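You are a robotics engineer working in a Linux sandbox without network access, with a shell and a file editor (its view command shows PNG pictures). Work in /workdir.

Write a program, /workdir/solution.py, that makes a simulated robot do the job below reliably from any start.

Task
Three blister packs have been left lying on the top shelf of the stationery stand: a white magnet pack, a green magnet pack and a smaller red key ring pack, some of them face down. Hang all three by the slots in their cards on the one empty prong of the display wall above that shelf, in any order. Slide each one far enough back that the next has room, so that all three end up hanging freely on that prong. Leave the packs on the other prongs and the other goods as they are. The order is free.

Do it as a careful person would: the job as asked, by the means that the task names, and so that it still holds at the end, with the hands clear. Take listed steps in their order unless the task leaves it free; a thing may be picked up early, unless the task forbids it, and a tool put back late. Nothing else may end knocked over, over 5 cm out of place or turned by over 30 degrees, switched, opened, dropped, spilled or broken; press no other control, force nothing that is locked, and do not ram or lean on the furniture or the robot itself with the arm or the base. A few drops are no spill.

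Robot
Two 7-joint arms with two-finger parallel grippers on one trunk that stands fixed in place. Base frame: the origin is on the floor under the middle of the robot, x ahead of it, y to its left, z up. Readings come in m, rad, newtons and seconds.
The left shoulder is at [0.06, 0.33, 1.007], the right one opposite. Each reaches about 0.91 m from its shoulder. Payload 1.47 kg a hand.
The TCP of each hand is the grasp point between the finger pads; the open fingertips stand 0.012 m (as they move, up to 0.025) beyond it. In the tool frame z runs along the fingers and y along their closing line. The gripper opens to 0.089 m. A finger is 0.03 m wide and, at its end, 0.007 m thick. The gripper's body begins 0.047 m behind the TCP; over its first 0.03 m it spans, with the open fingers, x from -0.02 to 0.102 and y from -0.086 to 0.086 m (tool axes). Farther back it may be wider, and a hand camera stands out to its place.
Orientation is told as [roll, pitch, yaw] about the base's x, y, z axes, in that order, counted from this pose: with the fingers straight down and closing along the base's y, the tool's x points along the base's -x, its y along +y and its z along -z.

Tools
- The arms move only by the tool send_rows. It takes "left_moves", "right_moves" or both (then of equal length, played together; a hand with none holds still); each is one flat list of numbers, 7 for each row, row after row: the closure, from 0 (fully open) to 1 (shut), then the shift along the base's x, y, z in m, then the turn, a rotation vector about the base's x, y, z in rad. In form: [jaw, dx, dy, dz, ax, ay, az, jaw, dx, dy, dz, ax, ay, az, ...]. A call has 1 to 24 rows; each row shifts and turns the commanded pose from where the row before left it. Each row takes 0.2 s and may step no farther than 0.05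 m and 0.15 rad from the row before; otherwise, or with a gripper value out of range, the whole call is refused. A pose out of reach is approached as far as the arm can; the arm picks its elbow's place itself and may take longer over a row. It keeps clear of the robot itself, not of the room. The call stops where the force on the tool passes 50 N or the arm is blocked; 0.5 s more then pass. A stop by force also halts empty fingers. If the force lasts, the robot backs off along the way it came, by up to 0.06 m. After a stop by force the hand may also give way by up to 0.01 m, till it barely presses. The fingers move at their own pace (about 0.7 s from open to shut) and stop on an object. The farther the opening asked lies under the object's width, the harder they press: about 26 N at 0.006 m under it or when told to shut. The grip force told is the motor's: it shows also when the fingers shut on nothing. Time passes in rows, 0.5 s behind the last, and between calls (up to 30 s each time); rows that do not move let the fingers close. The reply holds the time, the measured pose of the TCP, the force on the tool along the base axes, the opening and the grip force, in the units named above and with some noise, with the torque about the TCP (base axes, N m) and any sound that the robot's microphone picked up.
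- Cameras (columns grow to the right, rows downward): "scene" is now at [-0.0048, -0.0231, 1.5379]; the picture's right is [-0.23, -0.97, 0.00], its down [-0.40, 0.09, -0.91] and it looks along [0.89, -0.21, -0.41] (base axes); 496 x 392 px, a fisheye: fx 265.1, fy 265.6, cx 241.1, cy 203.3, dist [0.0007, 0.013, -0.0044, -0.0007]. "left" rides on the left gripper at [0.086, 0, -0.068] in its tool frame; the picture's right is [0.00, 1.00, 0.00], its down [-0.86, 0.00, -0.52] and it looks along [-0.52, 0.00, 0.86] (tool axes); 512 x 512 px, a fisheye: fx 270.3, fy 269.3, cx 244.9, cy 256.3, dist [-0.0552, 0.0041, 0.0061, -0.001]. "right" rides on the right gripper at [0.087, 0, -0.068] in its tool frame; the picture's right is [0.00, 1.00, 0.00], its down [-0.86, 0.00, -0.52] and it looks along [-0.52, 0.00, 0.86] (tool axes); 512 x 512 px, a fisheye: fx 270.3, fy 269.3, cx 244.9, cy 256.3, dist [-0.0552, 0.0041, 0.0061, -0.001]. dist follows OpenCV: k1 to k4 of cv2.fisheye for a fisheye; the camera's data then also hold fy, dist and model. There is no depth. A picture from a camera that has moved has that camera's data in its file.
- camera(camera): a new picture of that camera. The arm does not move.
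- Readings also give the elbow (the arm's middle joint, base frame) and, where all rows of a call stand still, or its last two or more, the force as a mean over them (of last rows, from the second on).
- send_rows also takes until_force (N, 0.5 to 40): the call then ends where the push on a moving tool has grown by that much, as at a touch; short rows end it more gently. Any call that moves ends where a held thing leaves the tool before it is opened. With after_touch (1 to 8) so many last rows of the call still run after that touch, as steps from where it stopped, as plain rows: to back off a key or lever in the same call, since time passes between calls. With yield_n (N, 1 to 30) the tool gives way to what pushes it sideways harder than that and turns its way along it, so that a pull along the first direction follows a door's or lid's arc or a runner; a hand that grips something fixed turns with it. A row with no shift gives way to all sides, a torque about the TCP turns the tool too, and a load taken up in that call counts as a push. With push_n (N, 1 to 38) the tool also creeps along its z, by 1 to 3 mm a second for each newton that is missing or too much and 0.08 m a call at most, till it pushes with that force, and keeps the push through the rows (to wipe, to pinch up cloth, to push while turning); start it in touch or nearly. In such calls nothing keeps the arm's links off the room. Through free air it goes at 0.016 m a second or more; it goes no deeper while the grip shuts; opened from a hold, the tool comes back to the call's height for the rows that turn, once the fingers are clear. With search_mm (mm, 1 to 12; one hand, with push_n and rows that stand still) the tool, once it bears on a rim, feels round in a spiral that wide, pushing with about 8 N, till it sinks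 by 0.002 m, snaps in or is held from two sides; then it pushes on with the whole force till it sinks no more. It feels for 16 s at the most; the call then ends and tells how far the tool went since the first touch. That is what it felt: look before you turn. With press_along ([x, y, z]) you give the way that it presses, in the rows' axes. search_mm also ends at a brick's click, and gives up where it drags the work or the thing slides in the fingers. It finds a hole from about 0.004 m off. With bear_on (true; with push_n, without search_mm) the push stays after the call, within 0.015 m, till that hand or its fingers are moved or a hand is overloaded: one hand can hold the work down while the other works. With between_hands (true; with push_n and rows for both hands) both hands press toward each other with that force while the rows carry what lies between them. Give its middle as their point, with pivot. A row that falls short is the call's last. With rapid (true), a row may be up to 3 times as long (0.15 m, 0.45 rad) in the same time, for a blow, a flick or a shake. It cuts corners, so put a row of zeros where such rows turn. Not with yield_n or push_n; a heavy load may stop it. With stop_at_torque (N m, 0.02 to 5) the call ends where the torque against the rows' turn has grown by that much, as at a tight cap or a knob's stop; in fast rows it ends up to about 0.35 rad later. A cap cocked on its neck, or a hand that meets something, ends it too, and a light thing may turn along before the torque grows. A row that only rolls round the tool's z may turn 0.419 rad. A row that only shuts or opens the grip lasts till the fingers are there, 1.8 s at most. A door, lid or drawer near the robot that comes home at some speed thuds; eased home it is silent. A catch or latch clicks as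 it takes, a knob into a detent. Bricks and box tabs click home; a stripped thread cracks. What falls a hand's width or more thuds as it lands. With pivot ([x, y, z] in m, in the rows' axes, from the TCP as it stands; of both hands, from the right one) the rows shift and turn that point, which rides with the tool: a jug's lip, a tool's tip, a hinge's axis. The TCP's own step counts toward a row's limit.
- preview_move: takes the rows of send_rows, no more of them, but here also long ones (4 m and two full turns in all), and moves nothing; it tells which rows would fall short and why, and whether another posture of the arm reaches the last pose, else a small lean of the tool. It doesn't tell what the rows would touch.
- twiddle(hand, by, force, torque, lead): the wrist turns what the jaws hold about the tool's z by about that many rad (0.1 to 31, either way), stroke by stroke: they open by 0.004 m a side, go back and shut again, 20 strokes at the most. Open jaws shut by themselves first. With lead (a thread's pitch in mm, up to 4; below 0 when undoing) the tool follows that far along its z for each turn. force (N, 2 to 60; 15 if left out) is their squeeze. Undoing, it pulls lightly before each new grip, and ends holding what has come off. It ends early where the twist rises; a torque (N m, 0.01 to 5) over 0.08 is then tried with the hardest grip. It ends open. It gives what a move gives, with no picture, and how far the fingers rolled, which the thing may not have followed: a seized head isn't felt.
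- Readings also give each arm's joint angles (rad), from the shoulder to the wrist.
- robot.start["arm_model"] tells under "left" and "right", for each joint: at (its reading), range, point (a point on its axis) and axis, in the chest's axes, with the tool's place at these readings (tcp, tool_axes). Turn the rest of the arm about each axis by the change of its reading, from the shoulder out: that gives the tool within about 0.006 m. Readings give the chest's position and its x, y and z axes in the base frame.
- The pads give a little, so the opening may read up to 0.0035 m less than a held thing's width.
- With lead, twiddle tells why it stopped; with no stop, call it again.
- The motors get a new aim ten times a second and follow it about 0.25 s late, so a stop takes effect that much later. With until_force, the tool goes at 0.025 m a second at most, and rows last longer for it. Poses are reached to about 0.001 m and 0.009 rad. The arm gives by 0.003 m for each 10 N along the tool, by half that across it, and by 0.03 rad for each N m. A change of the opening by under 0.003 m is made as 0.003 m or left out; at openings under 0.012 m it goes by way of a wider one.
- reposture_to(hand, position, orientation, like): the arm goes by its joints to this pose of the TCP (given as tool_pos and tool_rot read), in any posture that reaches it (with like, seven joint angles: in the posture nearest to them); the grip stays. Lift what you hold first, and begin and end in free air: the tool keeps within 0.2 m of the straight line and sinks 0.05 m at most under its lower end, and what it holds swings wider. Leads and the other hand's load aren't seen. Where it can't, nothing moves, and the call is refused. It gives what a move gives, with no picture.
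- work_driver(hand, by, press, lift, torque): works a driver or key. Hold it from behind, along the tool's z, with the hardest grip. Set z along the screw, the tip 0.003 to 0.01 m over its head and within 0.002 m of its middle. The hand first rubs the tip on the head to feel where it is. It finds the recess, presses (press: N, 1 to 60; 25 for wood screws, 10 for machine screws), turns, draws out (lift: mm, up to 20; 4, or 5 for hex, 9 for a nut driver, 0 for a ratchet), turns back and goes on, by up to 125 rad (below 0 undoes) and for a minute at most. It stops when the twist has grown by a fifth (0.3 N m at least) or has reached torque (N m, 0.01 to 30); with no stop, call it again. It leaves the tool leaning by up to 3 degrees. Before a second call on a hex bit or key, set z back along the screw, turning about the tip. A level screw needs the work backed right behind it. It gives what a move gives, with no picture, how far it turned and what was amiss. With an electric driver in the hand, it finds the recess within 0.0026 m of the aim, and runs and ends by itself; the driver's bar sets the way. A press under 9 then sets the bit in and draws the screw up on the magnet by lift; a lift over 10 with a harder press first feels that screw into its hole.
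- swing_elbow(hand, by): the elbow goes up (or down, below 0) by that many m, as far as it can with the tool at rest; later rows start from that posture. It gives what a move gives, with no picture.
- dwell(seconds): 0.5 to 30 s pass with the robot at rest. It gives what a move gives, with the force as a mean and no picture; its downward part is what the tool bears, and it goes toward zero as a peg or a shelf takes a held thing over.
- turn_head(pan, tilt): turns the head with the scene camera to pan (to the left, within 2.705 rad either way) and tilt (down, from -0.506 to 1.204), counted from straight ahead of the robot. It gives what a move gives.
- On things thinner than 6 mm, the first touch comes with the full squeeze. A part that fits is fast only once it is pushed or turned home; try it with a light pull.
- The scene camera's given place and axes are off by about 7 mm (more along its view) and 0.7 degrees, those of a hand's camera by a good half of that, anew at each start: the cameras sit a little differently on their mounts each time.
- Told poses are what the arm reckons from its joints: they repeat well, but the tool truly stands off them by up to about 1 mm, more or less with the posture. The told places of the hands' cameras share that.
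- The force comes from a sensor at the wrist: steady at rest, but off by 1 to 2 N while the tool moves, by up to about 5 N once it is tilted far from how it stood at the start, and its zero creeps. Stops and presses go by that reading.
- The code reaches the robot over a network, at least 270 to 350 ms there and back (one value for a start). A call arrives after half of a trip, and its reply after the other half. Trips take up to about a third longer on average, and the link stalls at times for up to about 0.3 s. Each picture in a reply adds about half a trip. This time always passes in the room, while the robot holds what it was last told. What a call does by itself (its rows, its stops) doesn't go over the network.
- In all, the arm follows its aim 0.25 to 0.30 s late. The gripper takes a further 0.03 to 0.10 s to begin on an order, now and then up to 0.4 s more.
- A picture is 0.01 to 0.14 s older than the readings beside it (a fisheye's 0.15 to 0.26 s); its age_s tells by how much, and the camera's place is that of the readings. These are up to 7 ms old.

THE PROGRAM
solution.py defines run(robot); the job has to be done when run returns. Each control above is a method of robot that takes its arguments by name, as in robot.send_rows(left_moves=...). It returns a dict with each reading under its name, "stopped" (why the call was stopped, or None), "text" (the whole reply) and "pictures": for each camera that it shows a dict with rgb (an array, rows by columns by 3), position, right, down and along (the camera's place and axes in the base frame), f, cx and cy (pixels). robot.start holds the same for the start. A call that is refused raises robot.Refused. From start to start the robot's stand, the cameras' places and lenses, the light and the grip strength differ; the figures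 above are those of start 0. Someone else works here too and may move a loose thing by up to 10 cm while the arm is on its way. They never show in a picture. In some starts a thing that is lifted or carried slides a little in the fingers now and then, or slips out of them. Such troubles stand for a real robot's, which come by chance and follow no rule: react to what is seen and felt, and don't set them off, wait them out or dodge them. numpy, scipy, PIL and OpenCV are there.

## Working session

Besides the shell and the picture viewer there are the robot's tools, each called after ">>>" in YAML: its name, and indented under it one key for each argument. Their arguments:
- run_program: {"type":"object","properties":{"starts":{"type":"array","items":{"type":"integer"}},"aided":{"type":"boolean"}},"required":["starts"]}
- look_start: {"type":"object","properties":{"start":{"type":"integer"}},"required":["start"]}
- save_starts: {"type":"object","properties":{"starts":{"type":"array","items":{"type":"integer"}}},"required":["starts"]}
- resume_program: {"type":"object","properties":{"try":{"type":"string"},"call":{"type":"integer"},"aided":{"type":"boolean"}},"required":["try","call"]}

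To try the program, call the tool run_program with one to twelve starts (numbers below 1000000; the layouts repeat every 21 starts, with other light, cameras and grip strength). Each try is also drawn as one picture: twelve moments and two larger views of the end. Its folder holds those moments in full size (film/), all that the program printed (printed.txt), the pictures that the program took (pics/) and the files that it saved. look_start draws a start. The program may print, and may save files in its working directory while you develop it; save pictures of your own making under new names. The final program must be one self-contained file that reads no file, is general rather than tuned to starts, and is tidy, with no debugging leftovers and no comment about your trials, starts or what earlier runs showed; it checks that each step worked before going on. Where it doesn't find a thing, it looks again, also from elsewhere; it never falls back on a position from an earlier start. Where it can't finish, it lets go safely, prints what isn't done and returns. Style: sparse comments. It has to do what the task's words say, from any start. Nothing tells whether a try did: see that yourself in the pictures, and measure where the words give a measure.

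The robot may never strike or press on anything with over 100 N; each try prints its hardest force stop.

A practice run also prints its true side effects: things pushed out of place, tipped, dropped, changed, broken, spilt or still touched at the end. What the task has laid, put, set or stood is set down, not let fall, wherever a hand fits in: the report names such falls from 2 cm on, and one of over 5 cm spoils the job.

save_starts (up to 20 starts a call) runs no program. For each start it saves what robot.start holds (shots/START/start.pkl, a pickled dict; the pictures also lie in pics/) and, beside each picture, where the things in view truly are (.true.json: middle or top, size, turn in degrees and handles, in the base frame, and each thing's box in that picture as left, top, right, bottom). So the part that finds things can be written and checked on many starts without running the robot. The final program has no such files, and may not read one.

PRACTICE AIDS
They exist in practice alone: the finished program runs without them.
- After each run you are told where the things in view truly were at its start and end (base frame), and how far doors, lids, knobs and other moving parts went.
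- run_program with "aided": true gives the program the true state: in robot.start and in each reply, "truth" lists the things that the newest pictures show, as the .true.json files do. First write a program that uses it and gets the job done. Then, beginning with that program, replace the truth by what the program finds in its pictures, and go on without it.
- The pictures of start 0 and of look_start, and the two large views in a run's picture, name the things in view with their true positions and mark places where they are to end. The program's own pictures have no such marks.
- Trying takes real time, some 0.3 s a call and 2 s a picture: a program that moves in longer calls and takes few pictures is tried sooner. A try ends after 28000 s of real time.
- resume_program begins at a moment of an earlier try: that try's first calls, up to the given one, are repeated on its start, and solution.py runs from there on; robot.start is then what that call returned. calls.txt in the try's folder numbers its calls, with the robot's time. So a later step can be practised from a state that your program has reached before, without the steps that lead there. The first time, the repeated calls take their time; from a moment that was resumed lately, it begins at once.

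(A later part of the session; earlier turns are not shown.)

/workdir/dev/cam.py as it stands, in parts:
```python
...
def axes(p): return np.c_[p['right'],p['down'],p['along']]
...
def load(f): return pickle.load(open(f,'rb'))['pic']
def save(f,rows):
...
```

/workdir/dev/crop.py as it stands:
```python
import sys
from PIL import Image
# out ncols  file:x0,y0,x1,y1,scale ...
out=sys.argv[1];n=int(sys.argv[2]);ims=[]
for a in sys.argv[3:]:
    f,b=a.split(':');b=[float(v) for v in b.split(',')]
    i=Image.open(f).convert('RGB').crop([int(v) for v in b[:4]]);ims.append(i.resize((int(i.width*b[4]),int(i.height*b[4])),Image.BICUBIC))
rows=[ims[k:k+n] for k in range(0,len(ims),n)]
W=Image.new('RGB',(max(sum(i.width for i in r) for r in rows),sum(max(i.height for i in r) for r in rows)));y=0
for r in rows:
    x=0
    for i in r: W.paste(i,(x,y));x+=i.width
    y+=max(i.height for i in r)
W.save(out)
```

>>> run_program:
  starts: [11,12,13,14,15,16,17,18]
  aided: true

```text
start 11: the program ran to its end; ended at 27 s after 19 calls; force stops 0; side effects: none; picture: runs/011_start11/film.png
truly, at the start (base frame, m): magnet pack middle [0.61, 0.23, 0.785], turned 180.0 degrees; empty shop hook top [0.72, 0.0, 1.24], turned -90.0 degrees; magnet pack middle [0.58, -0.108, 0.785], turned 180.0 degrees; key ring pack middle [0.58, -0.268, 0.785], turned 180.0 degrees; padlock pack middle [0.699, 0.0, 1.402], turned -90.0 degrees; eraser pack middle [0.699, -0.163, 1.402], turned -90.0 degrees; binder clip pack middle [0.699, 0.162, 1.162], turned -90.0 degrees; key tag pack middle [0.699, -0.163, 1.162], turned -90.0 degrees
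truly, at the end (base frame, m): magnet pack middle [0.61, 0.23, 0.785], turned 180.0 degrees; empty shop hook top [0.72, 0.0, 1.24], turned -90.0 degrees; magnet pack middle [0.58, -0.108, 0.785], turned 180.0 degrees; key ring pack middle [0.58, -0.268, 0.785], turned 180.0 degrees; twine pack middle [0.699, 0.162, 1.402], turned -90.0 degrees; padlock pack middle [0.699, 0.0, 1.402], turned -90.0 degrees; binder clip pack middle [0.699, 0.162, 1.162], turned -90.0 degrees; padlock pack middle [0.729, 0.0, 1.402], turned -90.0 degrees; binder clip pack middle [0.729, 0.162, 1.162], turned -90.0 degrees; eraser pack middle [0.699, 0.325, 1.402], turned -90.0 degrees; eraser pack middle [0.699, -0.163, 1.402], turned -90.0 degrees; key tag pack middle [0.699, 0.325, 1.162], turned -90.0 degrees; key tag pack middle [0.699, -0.163, 1.162], turned -90.0 degrees; sticky notes middle [0.524, -0.396, 0.805], turned -87.0 degrees; sticky notes middle [0.524, -0.396, 0.795], turned -87.0 degrees; sticky notes middle [0.524, -0.396, 0.785], turned -87.0 degrees

start 12: the program ran to its end; ended at 28 s after 19 calls; force stops 0; side effects: none; picture: runs/011_start12/film.png
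truly, at the start (base frame, m): magnet pack middle [0.56, 0.28, 0.785], turned 180.0 degrees; empty shop hook top [0.67, 0.05, 1.24], turned -90.0 degrees; magnet pack middle [0.53, -0.058, 0.785], turned 180.0 degrees; key ring pack middle [0.53, -0.218, 0.785], turned 180.0 degrees; eraser pack middle [0.649, -0.113, 1.402], turned -90.0 degrees; twine pack middle [0.649, 0.212, 1.402], turned -90.0 degrees; key tag pack middle [0.649, -0.113, 1.162], turned -90.0 degrees; padlock pack middle [0.649, 0.05, 1.402], turned -90.0 degrees; twine pack middle [0.648, -0.275, 1.402], turned -90.0 degrees; binder clip pack middle [0.649, 0.212, 1.162], turned -90.0 degrees; padlock pack middle [0.679, 0.05, 1.402], turned -90.0 degrees; binder clip pack middle [0.648, -0.275, 1.162], turned -90.0 degrees; binder clip pack middle [0.679, 0.212, 1.162], turned -90.0 degrees; eraser pack middle [0.649, 0.375, 1.402], turned -90.0 degrees; binder clip pack middle [0.678, -0.275, 1.162], turned -90.0 degrees
truly, at the end (base frame, m): magnet pack middle [0.56, 0.28, 0.785], turned 180.0 degrees; empty shop hook top [0.67, 0.05, 1.24], turned -90.0 degrees; magnet pack middle [0.53, -0.058, 0.785], turned 180.0 degrees; key ring pack middle [0.53, -0.218, 0.785], turned 180.0 degrees; twine pack middle [0.649, 0.212, 1.402], turned -90.0 degrees; padlock pack middle [0.649, 0.05, 1.402], turned -90.0 degrees; binder clip pack middle [0.649, 0.212, 1.162], turned -90.0 degrees; padlock pack middle [0.679, 0.05, 1.402], turned -90.0 degrees; binder clip pack middle [0.679, 0.212, 1.162], turned -90.0 degrees; eraser pack middle [0.649, 0.375, 1.402], turned -90.0 degrees; eraser pack middle [0.649, -0.113, 1.402], turned -90.0 degrees; key tag pack middle [0.649, 0.375, 1.162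], turned -90.0 degrees; key tag pack middle [0.649, -0.113, 1.162], turned -90.0 degrees; sticky notes middle [0.474, -0.346, 0.805], turned -87.0 degrees; sticky notes middle [0.474, -0.346, 0.795], turned -87.0 degrees; sticky notes middle [0.474, -0.346, 0.785], turned -87.0 degrees

start 13: the program ran to its end; ended at 28 s after 19 calls; force stops 0; side effects: none; picture: runs/011_start13/film.png
truly, at the start (base frame, m): magnet pack middle [0.61, 0.23, 0.785], turned 180.0 degrees; empty shop hook top [0.72, 0.0, 1.24], turned -90.0 degrees; magnet pack middle [0.58, -0.108, 0.785], turned 180.0 degrees; key ring pack middle [0.58, -0.268, 0.785], turned 180.0 degrees; padlock pack middle [0.699, 0.0, 1.402], turned -90.0 degrees; eraser pack middle [0.699, -0.163, 1.402], turned -90.0 degrees; binder clip pack middle [0.699, 0.162, 1.162], turned -90.0 degrees; key tag pack middle [0.699, -0.163, 1.162], turned -90.0 degrees
truly, at the end (base frame, m): magnet pack middle [0.61, 0.23, 0.785], turned 180.0 degrees; empty shop hook top [0.72, 0.0, 1.24], turned -90.0 degrees; magnet pack middle [0.58, -0.108, 0.785], turned 180.0 degrees; key ring pack middle [0.58, -0.268, 0.785], turned 180.0 degrees; twine pack middle [0.699, 0.162, 1.402], turned -90.0 degrees; padlock pack middle [0.699, 0.0, 1.402], turned -90.0 degrees; binder clip pack middle [0.699, 0.162, 1.162], turned -90.0 degrees; padlock pack middle [0.729, 0.0, 1.402], turned -90.0 degrees; binder clip pack middle [0.729, 0.162, 1.162], turned -90.0 degrees; eraser pack middle [0.699, 0.325, 1.402], turned -90.0 degrees; eraser pack middle [0.699, -0.163, 1.402], turned -90.0 degrees; key tag pack middle [0.699, 0.325, 1.162], turned -90.0 degrees; key tag pack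 middle [0.699, -0.163, 1.162], turned -90.0 degrees; sticky notes middle [0.524, -0.396, 0.805], turned -87.0 degrees; sticky notes middle [0.524, -0.396, 0.795], turned -87.0 degrees; sticky notes middle [0.524, -0.396, 0.785], turned -87.0 degrees

start 14: the program ran to its end; ended at 31 s after 19 calls; force stops 0; side effects: none; picture: runs/011_start14/film.png
truly, at the start (base frame, m): magnet pack middle [0.61, 0.23, 0.785], turned 180.0 degrees; empty shop hook top [0.72, 0.0, 1.24], turned -90.0 degrees; magnet pack middle [0.58, -0.108, 0.785], turned 180.0 degrees; key ring pack middle [0.58, -0.268, 0.785], turned 180.0 degrees; twine pack middle [0.699, 0.162, 1.402], turned -90.0 degrees; padlock pack middle [0.699, 0.0, 1.402], turned -90.0 degrees; eraser pack middle [0.699, -0.163, 1.402], turned -90.0 degrees; binder clip pack middle [0.699, 0.162, 1.162], turned -90.0 degrees; key tag pack middle [0.699, -0.163, 1.162], turned -90.0 degrees
truly, at the end (base frame, m): magnet pack middle [0.61, 0.23, 0.785], turned 180.0 degrees; empty shop hook top [0.72, 0.0, 1.24], turned -90.0 degrees; magnet pack middle [0.58, -0.108, 0.785], turned 180.0 degrees; key ring pack middle [0.58, -0.268, 0.785], turned 180.0 degrees; twine pack middle [0.699, 0.162, 1.402], turned -90.0 degrees; padlock pack middle [0.699, 0.0, 1.402], turned -90.0 degrees; binder clip pack middle [0.699, 0.162, 1.162], turned -90.0 degrees; padlock pack middle [0.729, 0.0, 1.402], turned -90.0 degrees; binder clip pack middle [0.729, 0.162, 1.162], turned -90.0 degrees; eraser pack middle [0.699, 0.325, 1.402], turned -90.0 degrees; eraser pack middle [0.699, -0.163, 1.402], turned -90.0 degrees; key tag pack middle [0.699, 0.325, 1.162], turned -90.0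 degrees; key tag pack middle [0.699, -0.163, 1.162], turned -90.0 degrees; sticky notes middle [0.524, -0.396, 0.805], turned -87.0 degrees; sticky notes middle [0.524, -0.396, 0.795], turned -87.0 degrees; sticky notes middle [0.524, -0.396, 0.785], turned -87.0 degrees

start 15: the program ran to its end; ended at 29 s after 19 calls; force stops 0; side effects: none; picture: runs/011_start15/film.png
truly, at the start (base frame, m): magnet pack middle [0.61, 0.23, 0.785], turned 180.0 degrees; empty shop hook top [0.72, 0.0, 1.24], turned -90.0 degrees; magnet pack middle [0.58, -0.108, 0.785], turned 180.0 degrees; key ring pack middle [0.58, -0.268, 0.785], turned 180.0 degrees; twine pack middle [0.699, 0.162, 1.402], turned -90.0 degrees; eraser pack middle [0.699, -0.163, 1.402], turned -90.0 degrees; padlock pack middle [0.699, 0.0, 1.402], turned -90.0 degrees; binder clip pack middle [0.699, 0.162, 1.162], turned -90.0 degrees; key tag pack middle [0.699, -0.163, 1.162], turned -90.0 degrees
truly, at the end (base frame, m): magnet pack middle [0.61, 0.23, 0.785], turned 180.0 degrees; empty shop hook top [0.72, 0.0, 1.24], turned -90.0 degrees; magnet pack middle [0.58, -0.108, 0.785], turned 180.0 degrees; key ring pack middle [0.58, -0.268, 0.785], turned 180.0 degrees; twine pack middle [0.699, 0.162, 1.402], turned -90.0 degrees; padlock pack middle [0.699, 0.0, 1.402], turned -90.0 degrees; binder clip pack middle [0.699, 0.162, 1.162], turned -90.0 degrees; padlock pack middle [0.729, 0.0, 1.402], turned -90.0 degrees; binder clip pack middle [0.729, 0.162, 1.162], turned -90.0 degrees; eraser pack middle [0.699, 0.325, 1.402], turned -90.0 degrees; eraser pack middle [0.699, -0.163, 1.402], turned -90.0 degrees; key tag pack middle [0.699, 0.325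, 1.162], turned -90.0 degrees; key tag pack middle [0.699, -0.163, 1.162], turned -90.0 degrees; sticky notes middle [0.524, -0.396, 0.805], turned -87.0 degrees; sticky notes middle [0.524, -0.396, 0.795], turned -87.0 degrees; sticky notes middle [0.524, -0.396, 0.785], turned -87.0 degrees

start 16: the program ran to its end; ended at 30 s after 19 calls; force stops 0; side effects: none; picture: runs/011_start16/film.png
truly, at the start (base frame, m): magnet pack middle [0.61, 0.23, 0.785], turned 180.0 degrees; empty shop hook top [0.72, 0.0, 1.24], turned -90.0 degrees; magnet pack middle [0.58, -0.108, 0.785], turned 180.0 degrees; key ring pack middle [0.58, -0.268, 0.785], turned 180.0 degrees; twine pack middle [0.699, 0.162, 1.402], turned -90.0 degrees; eraser pack middle [0.699, -0.163, 1.402], turned -90.0 degrees; padlock pack middle [0.699, 0.0, 1.402], turned -90.0 degrees; binder clip pack middle [0.699, 0.162, 1.162], turned -90.0 degrees
truly, at the end (base frame, m): magnet pack middle [0.61, 0.23, 0.785], turned 180.0 degrees; empty shop hook top [0.72, 0.0, 1.24], turned -90.0 degrees; magnet pack middle [0.58, -0.108, 0.785], turned 180.0 degrees; key ring pack middle [0.58, -0.268, 0.785], turned 180.0 degrees; twine pack middle [0.699, 0.162, 1.402], turned -90.0 degrees; padlock pack middle [0.699, 0.0, 1.402], turned -90.0 degrees; binder clip pack middle [0.699, 0.162, 1.162], turned -90.0 degrees; binder clip pack middle [0.729, 0.162, 1.162], turned -90.0 degrees; eraser pack middle [0.699, 0.325, 1.402], turned -90.0 degrees; eraser pack middle [0.699, -0.163, 1.402], turned -90.0 degrees; key tag pack middle [0.699, 0.325, 1.162], turned -90.0 degrees; key tag pack middle [0.699, -0.163, 1.162], turned -90.0 degrees; sticky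 notes middle [0.524, -0.396, 0.805], turned -87.0 degrees; sticky notes middle [0.524, -0.396, 0.795], turned -87.0 degrees; sticky notes middle [0.524, -0.396, 0.785], turned -87.0 degrees; binder clip pack middle [0.698, -0.325, 1.162], turned -90.0 degrees

start 17: the program ran to its end; ended at 27 s after 19 calls; force stops 0; side effects: none; picture: runs/011_start17/film.png
truly, at the start (base frame, m): magnet pack middle [0.61, 0.23, 0.785], turned 180.0 degrees; empty shop hook top [0.72, 0.0, 1.24], turned -90.0 degrees; magnet pack middle [0.58, -0.108, 0.785], turned 180.0 degrees; key ring pack middle [0.58, -0.268, 0.785], turned 180.0 degrees; eraser pack middle [0.699, -0.163, 1.402], turned -90.0 degrees; twine pack middle [0.699, 0.162, 1.402], turned -90.0 degrees; padlock pack middle [0.699, 0.0, 1.402], turned -90.0 degrees; key tag pack middle [0.699, -0.163, 1.162], turned -90.0 degrees; binder clip pack middle [0.699, 0.162, 1.162], turned -90.0 degrees
truly, at the end (base frame, m): magnet pack middle [0.61, 0.23, 0.785], turned 180.0 degrees; empty shop hook top [0.72, 0.0, 1.24], turned -90.0 degrees; magnet pack middle [0.58, -0.108, 0.785], turned 180.0 degrees; key ring pack middle [0.58, -0.268, 0.785], turned 180.0 degrees; twine pack middle [0.699, 0.162, 1.402], turned -90.0 degrees; padlock pack middle [0.699, 0.0, 1.402], turned -90.0 degrees; binder clip pack middle [0.699, 0.162, 1.162], turned -90.0 degrees; binder clip pack middle [0.729, 0.162, 1.162], turned -90.0 degrees; eraser pack middle [0.699, 0.325, 1.402], turned -90.0 degrees; eraser pack middle [0.699, -0.163, 1.402], turned -90.0 degrees; key tag pack middle [0.699, 0.325, 1.162], turned -90.0 degrees; key tag pack middle [0.699, -0.163, 1.162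], turned -90.0 degrees; sticky notes middle [0.524, -0.396, 0.805], turned -87.0 degrees; sticky notes middle [0.524, -0.396, 0.795], turned -87.0 degrees; sticky notes middle [0.524, -0.396, 0.785], turned -87.0 degrees; binder clip pack middle [0.698, -0.325, 1.162], turned -90.0 degrees

start 18: the program ran to its end; ended at 30 s after 19 calls; force stops 0; side effects: none; picture: runs/011_start18/film.png
truly, at the start (base frame, m): magnet pack middle [0.61, 0.23, 0.785], turned 180.0 degrees; empty shop hook top [0.72, 0.0, 1.24], turned -90.0 degrees; magnet pack middle [0.58, -0.108, 0.785], turned 180.0 degrees; key ring pack middle [0.58, -0.268, 0.785], turned 180.0 degrees; twine pack middle [0.699, 0.162, 1.402], turned -90.0 degrees; eraser pack middle [0.699, -0.163, 1.402], turned -90.0 degrees; padlock pack middle [0.699, 0.0, 1.402], turned -90.0 degrees; binder clip pack middle [0.699, 0.162, 1.162], turned -90.0 degrees; key tag pack middle [0.699, -0.163, 1.162], turned -90.0 degrees
truly, at the end (base frame, m): magnet pack middle [0.61, 0.23, 0.785], turned 180.0 degrees; empty shop hook top [0.72, 0.0, 1.24], turned -90.0 degrees; magnet pack middle [0.58, -0.108, 0.785], turned 180.0 degrees; key ring pack middle [0.58, -0.268, 0.785], turned 180.0 degrees; twine pack middle [0.699, 0.162, 1.402], turned -90.0 degrees; padlock pack middle [0.699, 0.0, 1.402], turned -90.0 degrees; binder clip pack middle [0.699, 0.162, 1.162], turned -90.0 degrees; padlock pack middle [0.729, 0.0, 1.402], turned -90.0 degrees; binder clip pack middle [0.729, 0.162, 1.162], turned -90.0 degrees; eraser pack middle [0.699, 0.325, 1.402], turned -90.0 degrees; eraser pack middle [0.699, -0.163, 1.402], turned -90.0 degrees; key tag pack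 middle [0.699, 0.325, 1.162], turned -90.0 degrees; key tag pack middle [0.699, -0.163, 1.162], turned -90.0 degrees; sticky notes middle [0.524, -0.396, 0.805], turned -87.0 degrees; sticky notes middle [0.524, -0.396, 0.795], turned -87.0 degrees; sticky notes middle [0.524, -0.396, 0.785], turned -87.0 degrees
```

```bash
cd /workdir/runs; python ../dev/crop.py /tmp/a.png 4 $(for s in 11 12 13 14 15 16 17 18; do echo 011_start$s/surveyL.png:60,90,440,400,1; done) $(for s in 11 12 13 14 15 16 17 18; do echo 011_start$s/prong4.png:100,70,290,160,2; done) $(for s in 11 12 13 14; do echo 011_start$s/scene.png:100,100,400,300,1.26; done) $(for i in 0 1 2 3; do echo 011_start12/prong$i.png:60,40,340,280,1.35; done)
```

```text
(no output)
```

View /tmp/a.png

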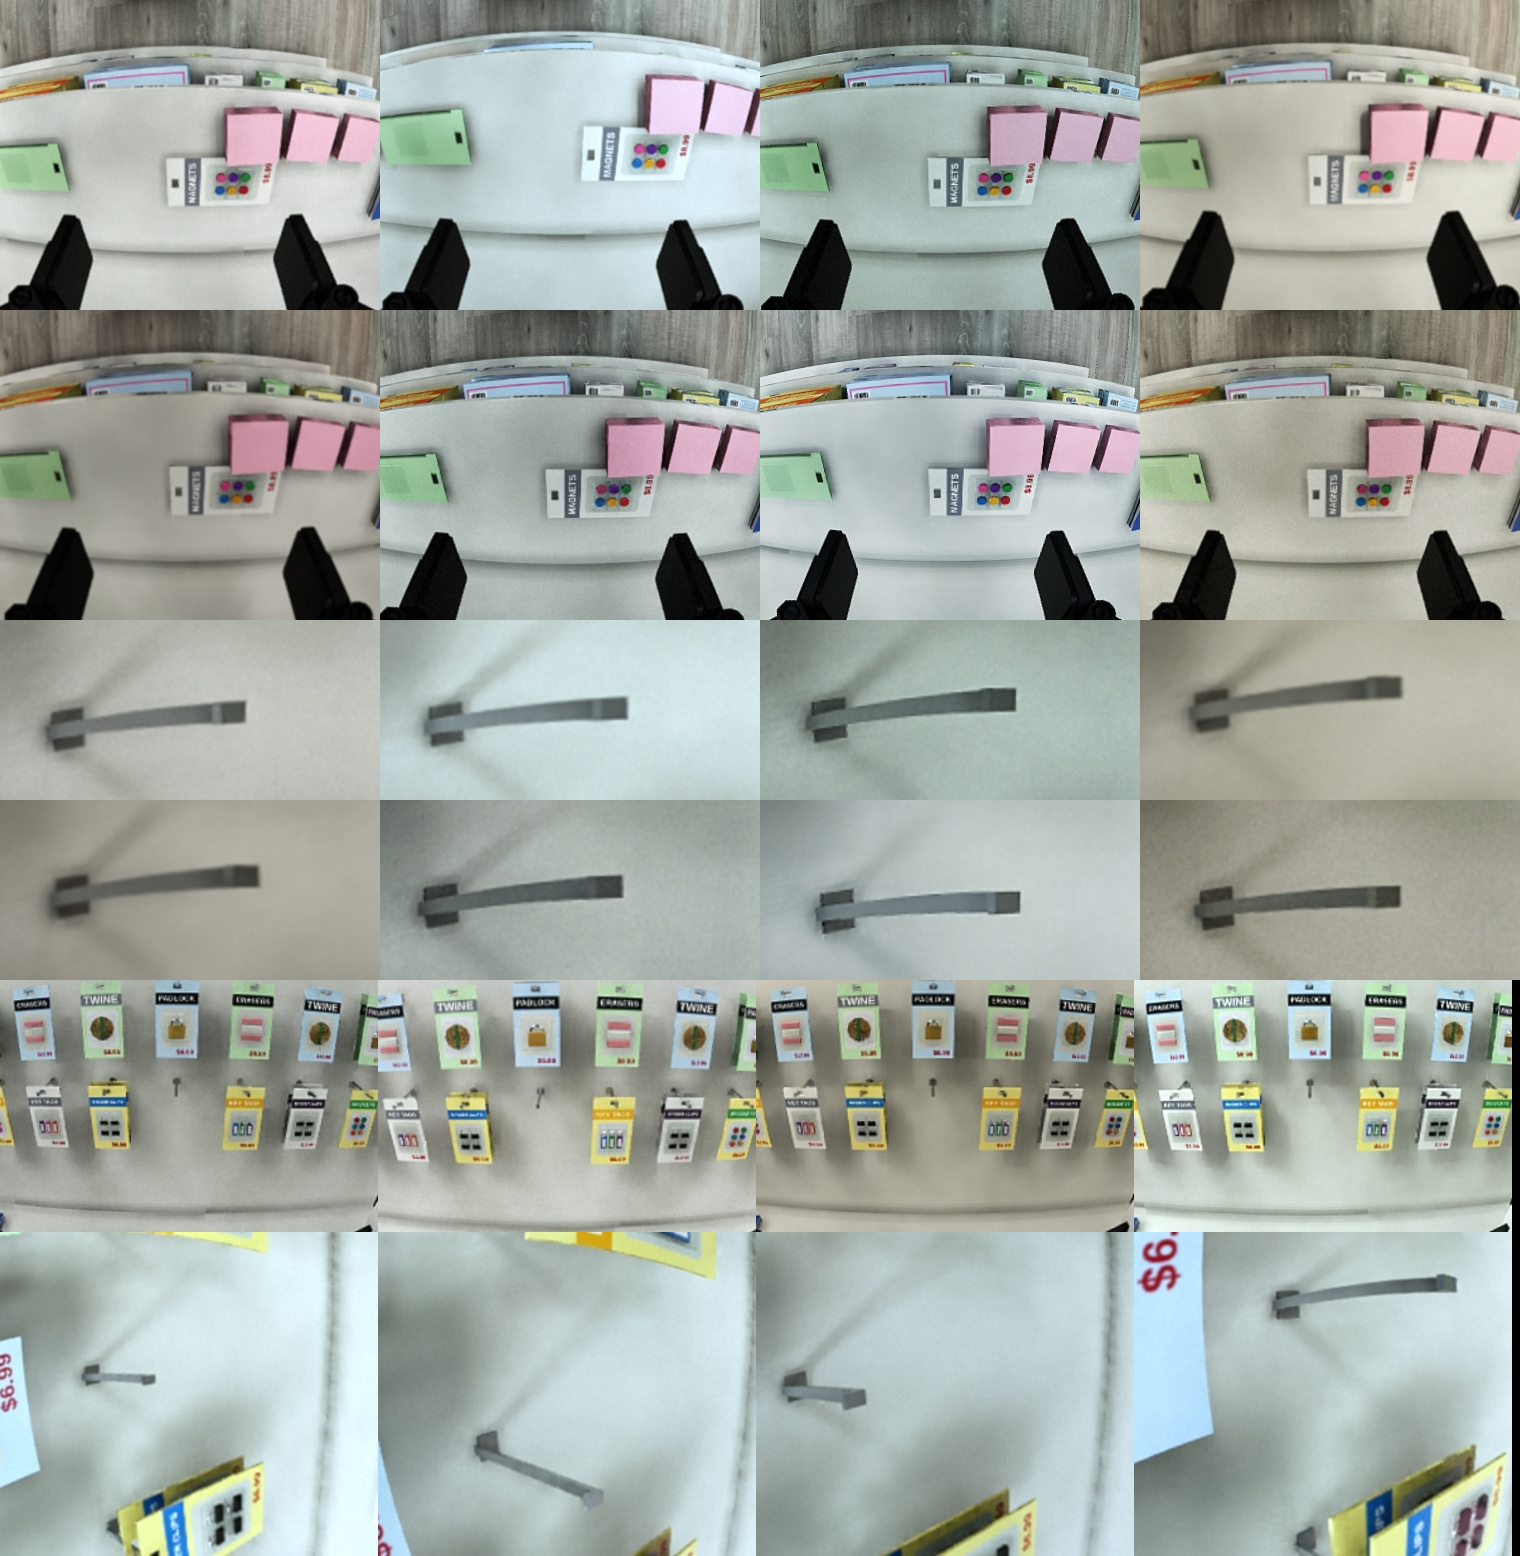

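```bash
cd /workdir/dev; cat > p0.py <<'E'
"""Hang the three loose blister packs on the empty prong of the display wall.

Each pack is slid by its blister till its lower end overhangs the shelf, pinched there by
the right hand, turned face out and threaded over the prong's tip while the left hand's
camera watches. Lengths are in m, angles in rad, forces in N.
"""
from dataclasses import dataclass

import cv2
import numpy as np
from scipy import ndimage
from scipy.spatial.transform import Rotation

X, Y, Z = np.eye(3)
E
cat > p1.py <<'E'


# ---------------------------------------------------------------- geometry and pictures

def unit(v):
    return np.asarray(v, float) / np.linalg.norm(v, axis=-1, keepdims=True)


def spin(vector):
    return Rotation.from_rotvec(vector).as_matrix()


def turn_between(a, b):
    return Rotation.from_matrix(b @ a.T).as_rotvec()


def wrap(angle):
    return (angle + np.pi) % (2 * np.pi) - np.pi


def frame(z, x):
    z = unit(z)
    y = unit(np.cross(z, x))
    return np.c_[np.cross(y, z), y, z]


def blur(image, sigma):
    return cv2.GaussianBlur(np.float32(image), (0, 0), sigma)


class Grid:
    """A rectangle of a plane, sampled as an image: rows run along u, columns along v."""

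    def __init__(self, origin, axes, u_range, v_range, step):
        self.origin, self.axes, self.step = np.asarray(origin, float), axes, step
        self.u, self.v = np.arange(*u_range, step), np.arange(*v_range, step)
        self.uv = np.stack(np.meshgrid(self.u, self.v, indexing="ij"), -1)
        self.points = self.place(self.uv)

    def place(self, uv):
        return self.origin + uv @ self.axes[:, :2].T

    def read(self, image, uv):
        index = np.rint((uv - self.uv[0, 0]) / self.step).astype(int)
        return image[index[..., 0].clip(0, len(self.u) - 1), index[..., 1].clip(0, len(self.v) - 1)]


class View:
    """A fisheye picture, balanced so that the white stand reads about (1, 1, 1)."""

    def __init__(self, picture, stand=np.eye(3), shift=0.0):
        self.eye = np.asarray(picture["position"]) @ stand + shift
        self.axes = stand.T @ np.c_[picture["right"], picture["down"], picture["along"]]
        self.focal = np.array([picture["f"], picture["fy"]])
        self.middle = np.array([picture["cx"], picture["cy"]])
        self.dist = picture["dist"]
        rgb = np.float32(picture["rgb"])
        some = rgb[::4, ::4].reshape(-1, 3)
        pale = some[(np.ptp(some, axis=1) < 0.2 * some.max(1)) & (some.min(1) > 40)]
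        white = np.median(pale[pale.sum(1) >= np.median(pale.sum(1))], 0) if len(pale) else 200
        self.rgb = np.float32(rgb / white)

    def project(self, points):
        q = (points - self.eye) @ self.axes
        radius = np.hypot(q[..., 0], q[..., 1]) + 1e-12
        angle = np.arctan2(radius, q[..., 2])
        bent = angle * np.polyval([*self.dist[::-1], 1], np.minimum(angle, 1.4) ** 2)
        return self.middle + self.focal * q[..., :2] * (bent / radius)[..., None]

    def shows(self, points):
        pixels = self.project(points)
        inside = ((pixels > 3) & (pixels < np.array(self.rgb.shape[1::-1]) - 4)).all(-1)
        return inside & (np.linalg.norm(pixels - self.middle, axis=-1) < 0.98 * self.focal[0])

    def sample(self, pixels):
        maps = np.float32(pixels).reshape(len(pixels), -1, 2)
        found = cv2.remap(self.rgb, maps, None, cv2.INTER_LINEAR, borderMode=cv2.BORDER_REPLICATE)
        return found.reshape(*pixels.shape[:-1], 3)

    def colours(self, points):
        return self.sample(self.project(points))


def find_edges(view, lines, reach, dark_inside):
    """Search across short pieces of the lines (start, end, a point inside) for an edge."""
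    middles, tangents, inners, owners = [], [], [], []
    for owner, (start, end, inner) in enumerate(lines):
        count = int(np.clip(np.linalg.norm(view.project(start) - view.project(end)) / 10, 1, 14))
        for share in (np.arange(count) + 0.5) / count:
            middles.append(start + share * (end - start))
            tangents.append((end - start) / count)
            inners.append(inner)
            owners.append(owner)
    shown = view.shows(np.array(middles))
    middles, tangents, inners, owners = (np.array(a)[shown] for a in (middles, tangents, inners, owners))
    if not shown.any():
        return middles, np.zeros((0, 2)), np.zeros((0, 2)), np.zeros(0), owners
    pixels = view.project(middles)
    along = view.project(middles + tangents / 2) - view.project(middles - tangents / 2)
    out = unit(along[:, ::-1] * [1, -1] + 1e-9)
    inward = view.project(middles + 0.001 * unit(inners - middles)) - pixels
    out *= -np.sign((inward * out).sum(1, keepdims=True) + 1e-12)
    offsets = np.arange(-reach - 2, reach + 2.01, 0.5)
    comb = (pixels[:, None, None] + offsets[:, None, None] * out[:, None, None]
            + np.linspace(-0.35, 0.35, 7)[:, None] * along[:, None, None])
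    slope = 2 * ndimage.gaussian_filter1d(view.sample(comb).mean(2), 1.5, axis=1, order=1, mode="nearest")
    strength = slope.mean(2).clip(0) if dark_inside else np.sqrt((slope ** 2).mean(2))
    peaks = (strength[:, 1:-1] > strength[:, :-2]) & (strength[:, 1:-1] >= strength[:, 2:])
    best = np.argmax(peaks * strength[:, 1:-1] * np.exp(-(offsets[1:-1] / reach) ** 2), 1) + 1
    rows = np.arange(len(best))
    before, peak, after = (strength[rows, best + k] for k in (-1, 0, 1))
    fine = np.clip(0.25 * (after - before) / (2 * peak - before - after + 1e-9), -0.5, 0.5)
    trust = np.clip(peak / 0.012 - 0.5, 0, 1) * peaks[rows, best - 1]
    return middles, out, pixels + out * (offsets[best] + fine)[:, None], trust, owners


def fit_edges(views, model, pos, rot, spread, reaches, dark_inside=False):
    """Move a rigid model onto the edges in the views; return its pose and the share of edge found.

    model(eye) gives the lines seen from eye, both in the model's own frame. spread tells how far
    the first guess may be off along and about the model's axes.
    """
    spread, x = np.asarray(spread, float), np.zeros(6)

    def pose(x):
        return pos + rot @ (x * spread)[:3], rot @ spin((x * spread)[3:])

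    def misses(x):
        p, r = pose(x)
        return np.concatenate([((view.project(p + own @ r.T) - target) * out).sum(1)
                               for view, own, out, target, _ in found])

    for reach in reaches:
        p, r = pose(x)
        found = []
        for view in views:
            lines = p + np.array(model((view.eye - p) @ r)) @ r.T
            points, out, target, trust, _ = find_edges(view, lines, reach, dark_inside)
            found.append((view, (points - p) @ r, out, target, trust))
        trust = np.concatenate([f[-1] for f in found])
        if len(trust) < 4:
            return pos, rot, 0.0
        for _ in range(4):
            miss = misses(x)
            slopes = np.array([(misses(x + 1e-3 * e) - miss) / 1e-3 for e in np.eye(6)]).T
            weights = trust / (1 + (miss / (0.25 * reach)) ** 2) ** 2 / (0.3 * reach) ** 2
            x = x - np.linalg.solve(slopes.T * weights @ slopes + np.eye(6), slopes.T * weights @ miss + x)
    return *pose(x), float(np.mean(trust * (np.abs(misses(x)) < 1.3)))
E
cat > tt.py <<'E'
import pickle,glob,sys,time
import numpy as np
src=''.join(open('/workdir/dev/'+f).read() for f in sorted(glob.glob1('/workdir/dev','p[0-9].py')))
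exec(compile(src,'sol','exec'),globals())
import cam
np.set_printoptions(precision=4,suppress=True,linewidth=170)
R0=np.diag([-1.,1,-1])
def ld(f):
    d=pickle.load(open(f if f.startswith('/') else '/workdir/runs/'+f+'.pkl','rb'));return d['pic'],d['read']
def tool(o,h): return np.array(o[h+'_tool_pos']),Rotation.from_euler('xyz',o[h+'_tool_rot']).as_matrix()@R0
def u8(im,g=200): return np.clip(im*g,0,255).astype(np.uint8)
def draw(view,lines,box=None,sc=2,g=1.):
    im=cv2.resize(u8(view.rgb**g),None,fx=sc,fy=sc,interpolation=cv2.INTER_CUBIC)
    for l in lines:
        P=view.project(l[0]+np.linspace(0,1,30)[:,None]*(l[1]-l[0]))
        for p in ((P+.5)*sc-.5):
            if 0<=p[0]<im.shape[1]-1 and 0<=p[1]<im.shape[0]-1: im[int(round(p[1])),int(round(p[0]))]=(255,0,0)
    return im if box is None else im[box[1]*sc:box[3]*sc,box[0]*sc:box[2]*sc]
E
cat > t3.py <<'E'
from tt import *
S=[pickle.load(open(f'../shots/{s}/start.pkl','rb')) for s in range(40)]
V=[]
for d in S:
    for h in('left','right'):
        V.append((View(d['pictures'][h]),*tool(d,h)))
print([ (round(v.middle[0],1),round(v.middle[1],1),round(v.focal[0],1)) for v,_,_ in V[:8]])
rows=[]
for k in (0,5):
    v,p,R=V[k];r=[]
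    for sg in (-1,1):
        L=[[(-.014,.0444,.0122),(.014,.0444,.0122)],[(-.014,.0444,.0122),(-.014,.0444,-.025)],[(.014,.0444,.0122),(.014,.051,.0122)],[(.014,.051,.0122),(.014,.051,-.007)]]
        L=p+(np.array(L)*[1,sg,1])@R.T
        c=v.project(L[0][0]).astype(int)
        r.append(draw(v,L,(c[0]-(75 if sg<0 else 15),c[1]-50,c[0]+(15 if sg<0 else 75),c[1]+75),5,.5))
    rows+=r
cam.save('/tmp/a.png',[rows[:2],rows[2:]])
E
python t3.py
```

```text
[(np.float64(244.9), np.float64(256.3), np.float64(270.3)), (np.float64(244.9), np.float64(256.3), np.float64(270.3)), (np.float64(244.9), np.float64(256.3), np.float64(270.3)), (np.float64(244.9), np.float64(256.3), np.float64(270.3)), (np.float64(244.9), np.float64(256.3), np.float64(270.3)), (np.float64(244.9), np.float64(256.3), np.float64(270.3)), (np.float64(244.9), np.float64(256.3), np.float64(270.3)), (np.float64(244.9), np.float64(256.3), np.float64(270.3))]
```

View /tmp/a.png

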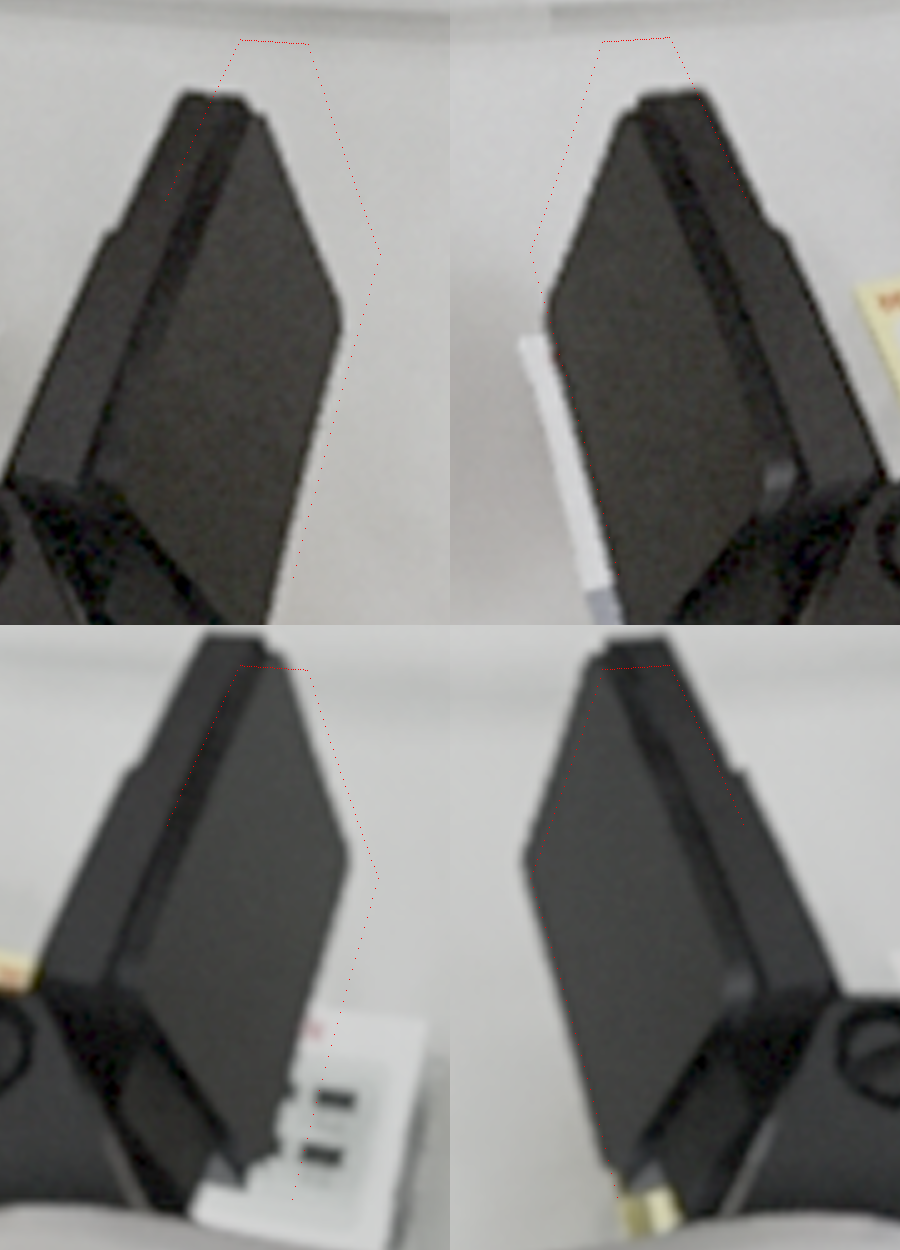

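```bash
cd /workdir/dev; cat > t3.py <<'E'
from tt import *
from scipy.optimize import least_squares
S=[pickle.load(open(f'../shots/{s}/start.pkl','rb')) for s in range(40)]
V=[(View(d['pictures'][h]),*tool(d,h)) for d in S for h in('left','right')]
def mk(m):
    z1,x2,z3,y4,y5=m;yi=.0445;I=(0,.049,-.005)
    L=np.array([[(-.011,yi,z1),(.012,yi,z1),(0,yi,-.005)],[(x2,yi,.008),(x2,yi,-.018),(0,yi,-.005)],[(.015,.048,z3),(.015,.052,z3),(.015,.05,0)],[(.015,y4,.009),(.015,y4,-.001),(.015,.048,.004)],[(.015,y5,-.007),(.015,y5,-.022),(.015,.048,-.015)]])
    return np.r_[L,L*[1,-1,1]]
m=np.array([.011,-.014,.012,.0535,.0545])
for it in range(4):
    T=[];res=[[] for _ in range(5)];sup=[];J=[[] for _ in range(5)]
    for v,p,R in V:
        q,_,s=fit_edges([v],lambda e:mk(m),p,R,[.006]*3+[0]*3,(20,14,9,5,3,2),True);T.append((q-p)@R);sup.append(s)
    T=np.array(T);sup=np.array(sup);ok=sup>.5;mean=T[ok].mean(0)
    print(m,'mean',mean,'sd',T[ok].std(0),'sup',np.percentile(sup,[0,5,25,50]))
    # residual per edge with the translations recentred
    A=[];B=[]
    for (v,p,R),t,o in zip(V,T,ok):
        if not o: continue
        pts,out,tg,tr,ow=find_edges(v,p+(mk(m)+t)@R.T,4,True)
        for P,n,g,w,k in zip(pts,out,tg,tr,ow):
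            d=R@np.array([Z,X,Z,Y,Y][k%5]*np.array([1,-1 if k>4 else 1,1]))
            P0=P-R@mean;j=(v.project(P0+d*.001)-v.project(P0))@n/.001
            if w>.5: res[k%5].append((g-v.project(P0))@n/j)
    m=m+[np.median(r) for r in res];print('   res sd',[round(float(np.std(r))*1000,2) for r in res])
print(m);print(T[:12]*1000)
E
python t3.py
```

```text
[ 0.011  -0.014   0.012   0.0535  0.0545] mean [-0.0015 -0.0007 -0.0005] sd [0.0029 0.0025 0.0043] sup [0.4167 0.5812 0.6667 0.75  ]
   res sd [1.26, 1.71, 0.68, 0.82, 0.79]
[ 0.0102 -0.0143  0.0105  0.0519  0.0528] mean [ 0.0002 -0.0007  0.0001] sd [0.0031 0.0025 0.0042] sup [0.5    0.7896 0.9148 0.9583]
   res sd [1.28, 1.59, 0.37, 0.71, 0.68]
[ 0.0107 -0.0148  0.0107  0.0522  0.0532] mean [ 0.0002 -0.0007 -0.0003] sd [0.0031 0.0026 0.0042] sup [0.584  0.7683 0.875  1.    ]
   res sd [1.56, 1.8, 0.51, 0.8, 0.75]
[ 0.0111 -0.0143  0.0106  0.052   0.0529] mean [ 0.0002 -0.0007 -0.0005] sd [0.0031 0.0026 0.0042] sup [0.501  0.8244 0.9292 1.    ]
   res sd [1.57, 1.78, 0.43, 0.79, 0.73]
[ 0.0105 -0.0148  0.0106  0.0522  0.0531]
[[ 0.7554 -1.0403 -6.8772]
 [-2.1318  0.9729  4.1055]
 [ 1.7063  0.4385 -7.3261]
 [ 1.0676  3.7191 -3.983 ]
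 [ 0.1649 -1.5936  2.1965]
 [ 2.383  -1.8913  1.6515]
 [-4.0708  4.863   4.9997]
 [-1.1294  3.2031  9.7648]
 [ 2.4392 -6.2315  0.286 ]
 [ 2.1027 -0.9743 -6.1791]
 [ 5.0227  2.4608 -4.1785]
 [ 1.2003 -0.6623 -6.8161]]
```

```bash
cd /workdir/dev; cat > p2.py <<'E'


# ---------------------------------------------------------------- the hand and the prong

# Outline of the open fingers as the hand camera sees it: start, end and a point inside.
FINGER = np.array([
    [(-0.0110, 0.0445, 0.0107), (0.0120, 0.0445, 0.0107), (0.0, 0.0445, -0.005)],
    [(-0.0145, 0.0445, 0.0080), (-0.0145, 0.0445, -0.018), (0.0, 0.0445, -0.005)],
    [(0.0150, 0.0480, 0.0106), (0.0150, 0.0520, 0.0106), (0.015, 0.050, 0.0)],
    [(0.0150, 0.0520, 0.0090), (0.0150, 0.0520, -0.001), (0.015, 0.048, 0.004)],
    [(0.0150, 0.0530, -0.007), (0.0150, 0.0530, -0.022), (0.015, 0.048, -0.015)]])
FINGERS = np.r_[FINGER, FINGER * [1, -1, 1]]

# The prong's frame lies at the front of its tip, level with the top of its bar.
PRONG_LENGTH = 0.100
PRONG_BAR = np.array([(0.012, -0.003, -0.004), (0.085, 0.003, 0.0)])
PRONG_TIP = np.array([(0.0, -0.004, -0.004), (0.004, 0.004, 0.006)])


def box_outline(box, eye):
    """The edges of a box that bound it as seen from eye."""
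    facing = np.array([eye < box[0], eye > box[1]])
    lines = []
    for axis in range(3):
        a, b = (axis + 1) % 3, (axis + 2) % 3
        for i, j in ((0, 0), (0, 1), (1, 0), (1, 1)):
            if facing[i, a] != facing[j, b]:
                ends = box.copy()
                ends[:, a], ends[:, b] = box[i, a], box[j, b]
                lines.append((*ends, box.mean(0)))
    return lines


def prong_outline(eye):
    bar = [line for line in box_outline(PRONG_BAR, eye) if line[0][0] != line[1][0]]
    tip = [line for line in box_outline(PRONG_TIP, eye) if line[0][0] == line[1][0] == 0]
    return bar + tip
E
cat > t4.py <<'E'
from tt import *
from scipy.optimize import least_squares
def calib(s,h='left'):
    pic,o=ld(f'011_start{s}/survey'+h[0].upper());p,R=tool(o,h)
    q,_,sup=fit_edges([View(pic)],lambda e:FINGERS,p,R,[.006]*3+[0]*3,(20,14,9,5,3,2),True);return (p-q)@R,sup
def vw(f,off,h='left'):
    pic,o=ld(f);return View(pic,shift=tool(o,h)[1]@off)
if __name__=='__main__':
  rows=[]
  for s in range(11,19):
    off,sup=calib(s);T=pickle.load(open(f'../runs/011_start{s}/truth.pkl','rb'))
    tip=np.array([t for t in T if t['name']=='empty shop hook'][0]['top'])-[.05,0,0]
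    V=[vw(f'011_start{s}/prong{i}',off) for i in range(5)]
    p,R,su=fit_edges(V[1:],prong_outline,tip,np.eye(3),[.01]*3+[0,.0,.0],(12,8,5,3,2),True)
    p2,R2,su2=fit_edges(V[1:],prong_outline,tip,np.eye(3),[.01]*3+[0,.02,.02],(12,8,5,3,2),True)
    print(s,np.round(off*1000,1),round(sup,2),'tip err',np.round((p-tip)*1000,1),round(su,2),np.round((p2-tip)*1000,1),round(su2,2),turn_between(np.eye(3),R2))
    if s in(11,12,17):
        r=[]
        for v in V[1:]:
            c=v.project(p+[.012,0,0]).astype(int);r.append(draw(v,p+np.array(prong_outline(v.eye-p)),(c[0]-35,c[1]-22,c[0]+35,c[1]+22),5))
        rows.append(r)
  cam.save('/tmp/a.png',rows)
E
python t4.py
```

```text
11 [ 1.5  1.4 -2.3] 1.0 tip err [-2.9 -0.4  0.8] 0.85 [-2.8 -0.6  0.6] 0.88 [ 0.     -0.0054  0.0037]
12 [0.7 1.1 1.7] 1.0 tip err [-1.4 -0.5 -0.7] 0.86 [-1.5 -0.4 -0.7] 0.88 [ 0.      0.0013 -0.002 ]
13 [-1.9 -0.8  3.9] 1.0 tip err [-3.1 -0.1  1.3] 0.86 [-3.  -0.1  1.2] 0.86 [ 0.     -0.0029 -0.0011]
14 [-5.1 -2.7  2.5] 0.88 tip err [-2.1 -0.6  0.1] 0.88 [-1.8 -0.3 -0.1] 0.88 [ 0.     -0.0027 -0.0049]
15 [-1.8 -1.2  2.9] 1.0 tip err [-2.6 -1.2  0.9] 0.9 [-2.4 -1.1  0.7] 0.9 [ 0.     -0.0033 -0.0035]
16 [0.  2.2 4. ] 1.0 tip err [-2.8 -0.4  0. ] 0.86 [-2.5 -0.4 -0.2] 0.86 [ 0.     -0.0039  0.0005]
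17 [ 5.5 -0.3 -4. ] 1.0 tip err [-2.4 -0.7 -0.3] 0.88 [-2.2 -0.6 -0.5] 0.88 [ 0.     -0.0027 -0.0017]
18 [ 2.9 -0.8 -0.8] 1.0 tip err [-1.4  0.2 -0.8] 0.86 [-1.3  0.2 -0.9] 0.86 [ 0.     -0.002  -0.0002]
```

View /tmp/a.png

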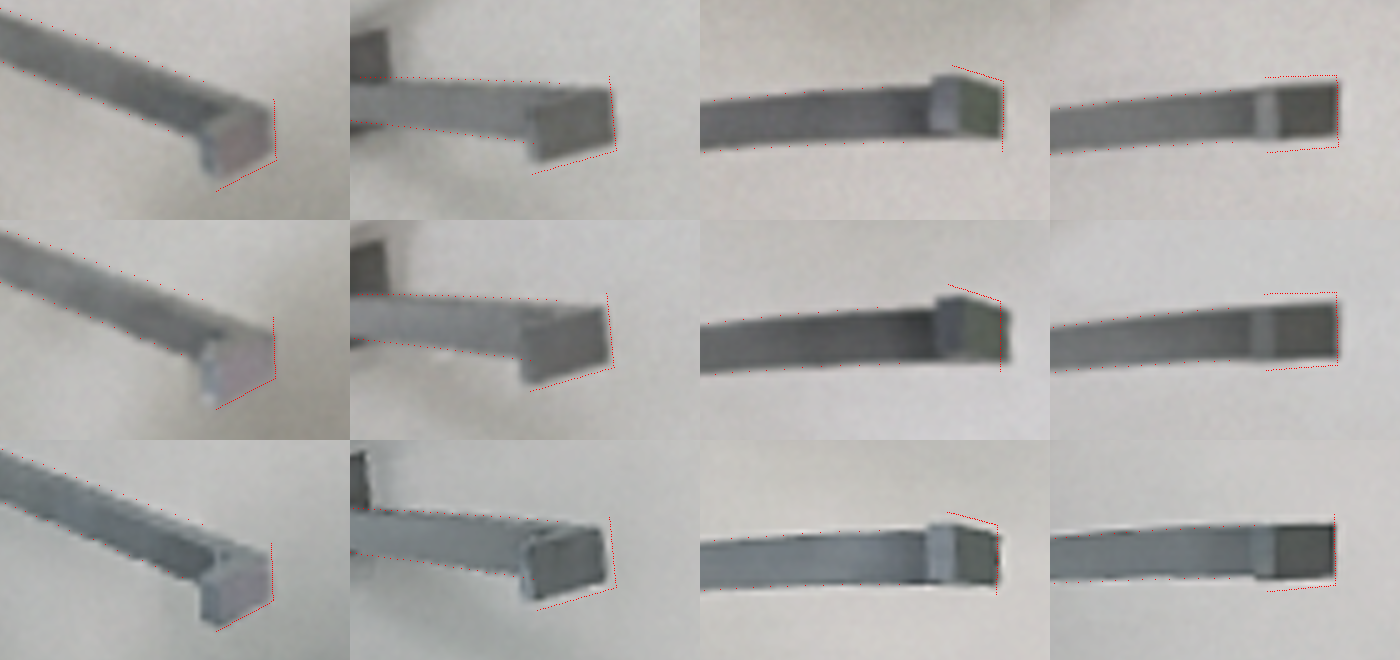

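```bash
cd /workdir/dev; cat > t5.py <<'E'
from t4 import *
import tt
best=None
D={}
for s in range(11,19):
    off,sup=calib(s);T=pickle.load(open(f'../runs/011_start{s}/truth.pkl','rb'))
    D[s]=(np.array([t for t in T if t['name']=='empty shop hook'][0]['top'])-[.052,0,0],[vw(f'011_start{s}/prong{i}',off) for i in range(1,5)])
for hw in(.0025,.00275,.003):
  for h in(.003,.004,.005):
    tt.PRONG_BAR[:]=[(0.012,-hw,-h),(0.085,hw,0)];tt.PRONG_TIP[:]=[(0,-hw,-h),(0.003,hw,.006)]
    E=[];W=[]
    for s,(tip,V) in D.items():
        p,R,su=fit_edges(V,prong_outline,tip,np.eye(3),[.01]*3+[0,.0,.0],(8,5,3,2),True);E.append((p-tip)*1000)
        for k,v in enumerate(V):
            L=p+np.array(prong_outline(v.eye-p))[:2];pts,out,tg,tr,ow=find_edges(v,L,3,True);W.append(((tg-v.project(pts))*out).sum(1).mean())
    print(hw,h,np.mean(E,0),np.std(E,0),'outward px by view',np.array(W).reshape(8,4).mean(0))
hw=.00275;h=.004
tt.PRONG_BAR[:]=[(0.012,-hw,-h),(0.085,hw,0)];tt.PRONG_TIP[:]=[(0,-hw,-h),(0.003,hw,.006)]
A=[[],[],[],[]]
for s,(tip,V) in D.items():
    p,R,su=fit_edges(V,prong_outline,tip,np.eye(3),[.01]*3+[0,.0,.0],(8,5,3,2),True)
    A[0].append(V[1].colours(Grid(p,np.c_[-Z,Y,X],(-.012,.008),(-.008,.008),.00005).points))
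    A[1].append(V[3].colours(Grid(p,np.c_[-Z,Y,X],(-.012,.008),(-.008,.008),.00005).points))
    A[2].append(V[3].colours(Grid(p+Z*.006,np.c_[X,Y,Z],(-.012,.008),(-.008,.008),.00005).points))
    A[3].append(V[3].colours(Grid(p,np.c_[X,Y,Z],(.088,.108),(-.008,.008),.00005).points))
r=[u8(np.mean(a,0),260) for a in A]
for im in r:
    for g in range(0,20,2): im[g*20,::6]=(255,0,0);cv2.putText(im,str(g-12),(0,g*20+10),0,.35,(255,0,0))
cam.save('/tmp/a.png',[r])
E
python t5.py
```

```text
0.0025 0.003 [-1.9096 -0.6533  0.8169] [0.3295 0.3897 0.5814] outward px by view [0.5308 1.333  0.593  0.5072]
0.0025 0.004 [-1.3909 -0.6663  0.8776] [0.3332 0.3773 0.5826] outward px by view [0.1309 1.2275 0.4812 0.5539]
0.0025 0.005 [-0.9251 -0.5327  1.1741] [0.3392 0.3721 0.6821] outward px by view [-0.2689  1.0052  0.3671  0.7403]
0.00275 0.003 [-1.4394 -0.4697  0.1656] [0.3532 0.3871 0.5938] outward px by view [0.2574 0.8632 0.2451 0.3525]
0.00275 0.004 [-1.1347 -0.4516  0.5418] [0.3213 0.3856 0.7039] outward px by view [-0.147   0.868   0.1267  0.4154]
0.00275 0.005 [-0.8597 -0.4347  0.9414] [0.4532 0.3808 0.9934] outward px by view [-0.5526  0.6444  0.0082  0.5334]
0.003 0.003 [-1.1402 -0.4492 -0.0312] [0.3704 0.3827 0.6611] outward px by view [-0.0319  0.6242 -0.1157  0.1342]
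0.003 0.004 [-0.8515 -0.4421  0.2901] [0.445  0.3734 0.7786] outward px by view [-0.4322  0.5194 -0.2325  0.1261]
0.003 0.005 [-0.639  -0.4234  0.7135] [0.4292 0.3686 1.1108] outward px by view [-0.8381  0.2806 -0.3538  0.1556]
```

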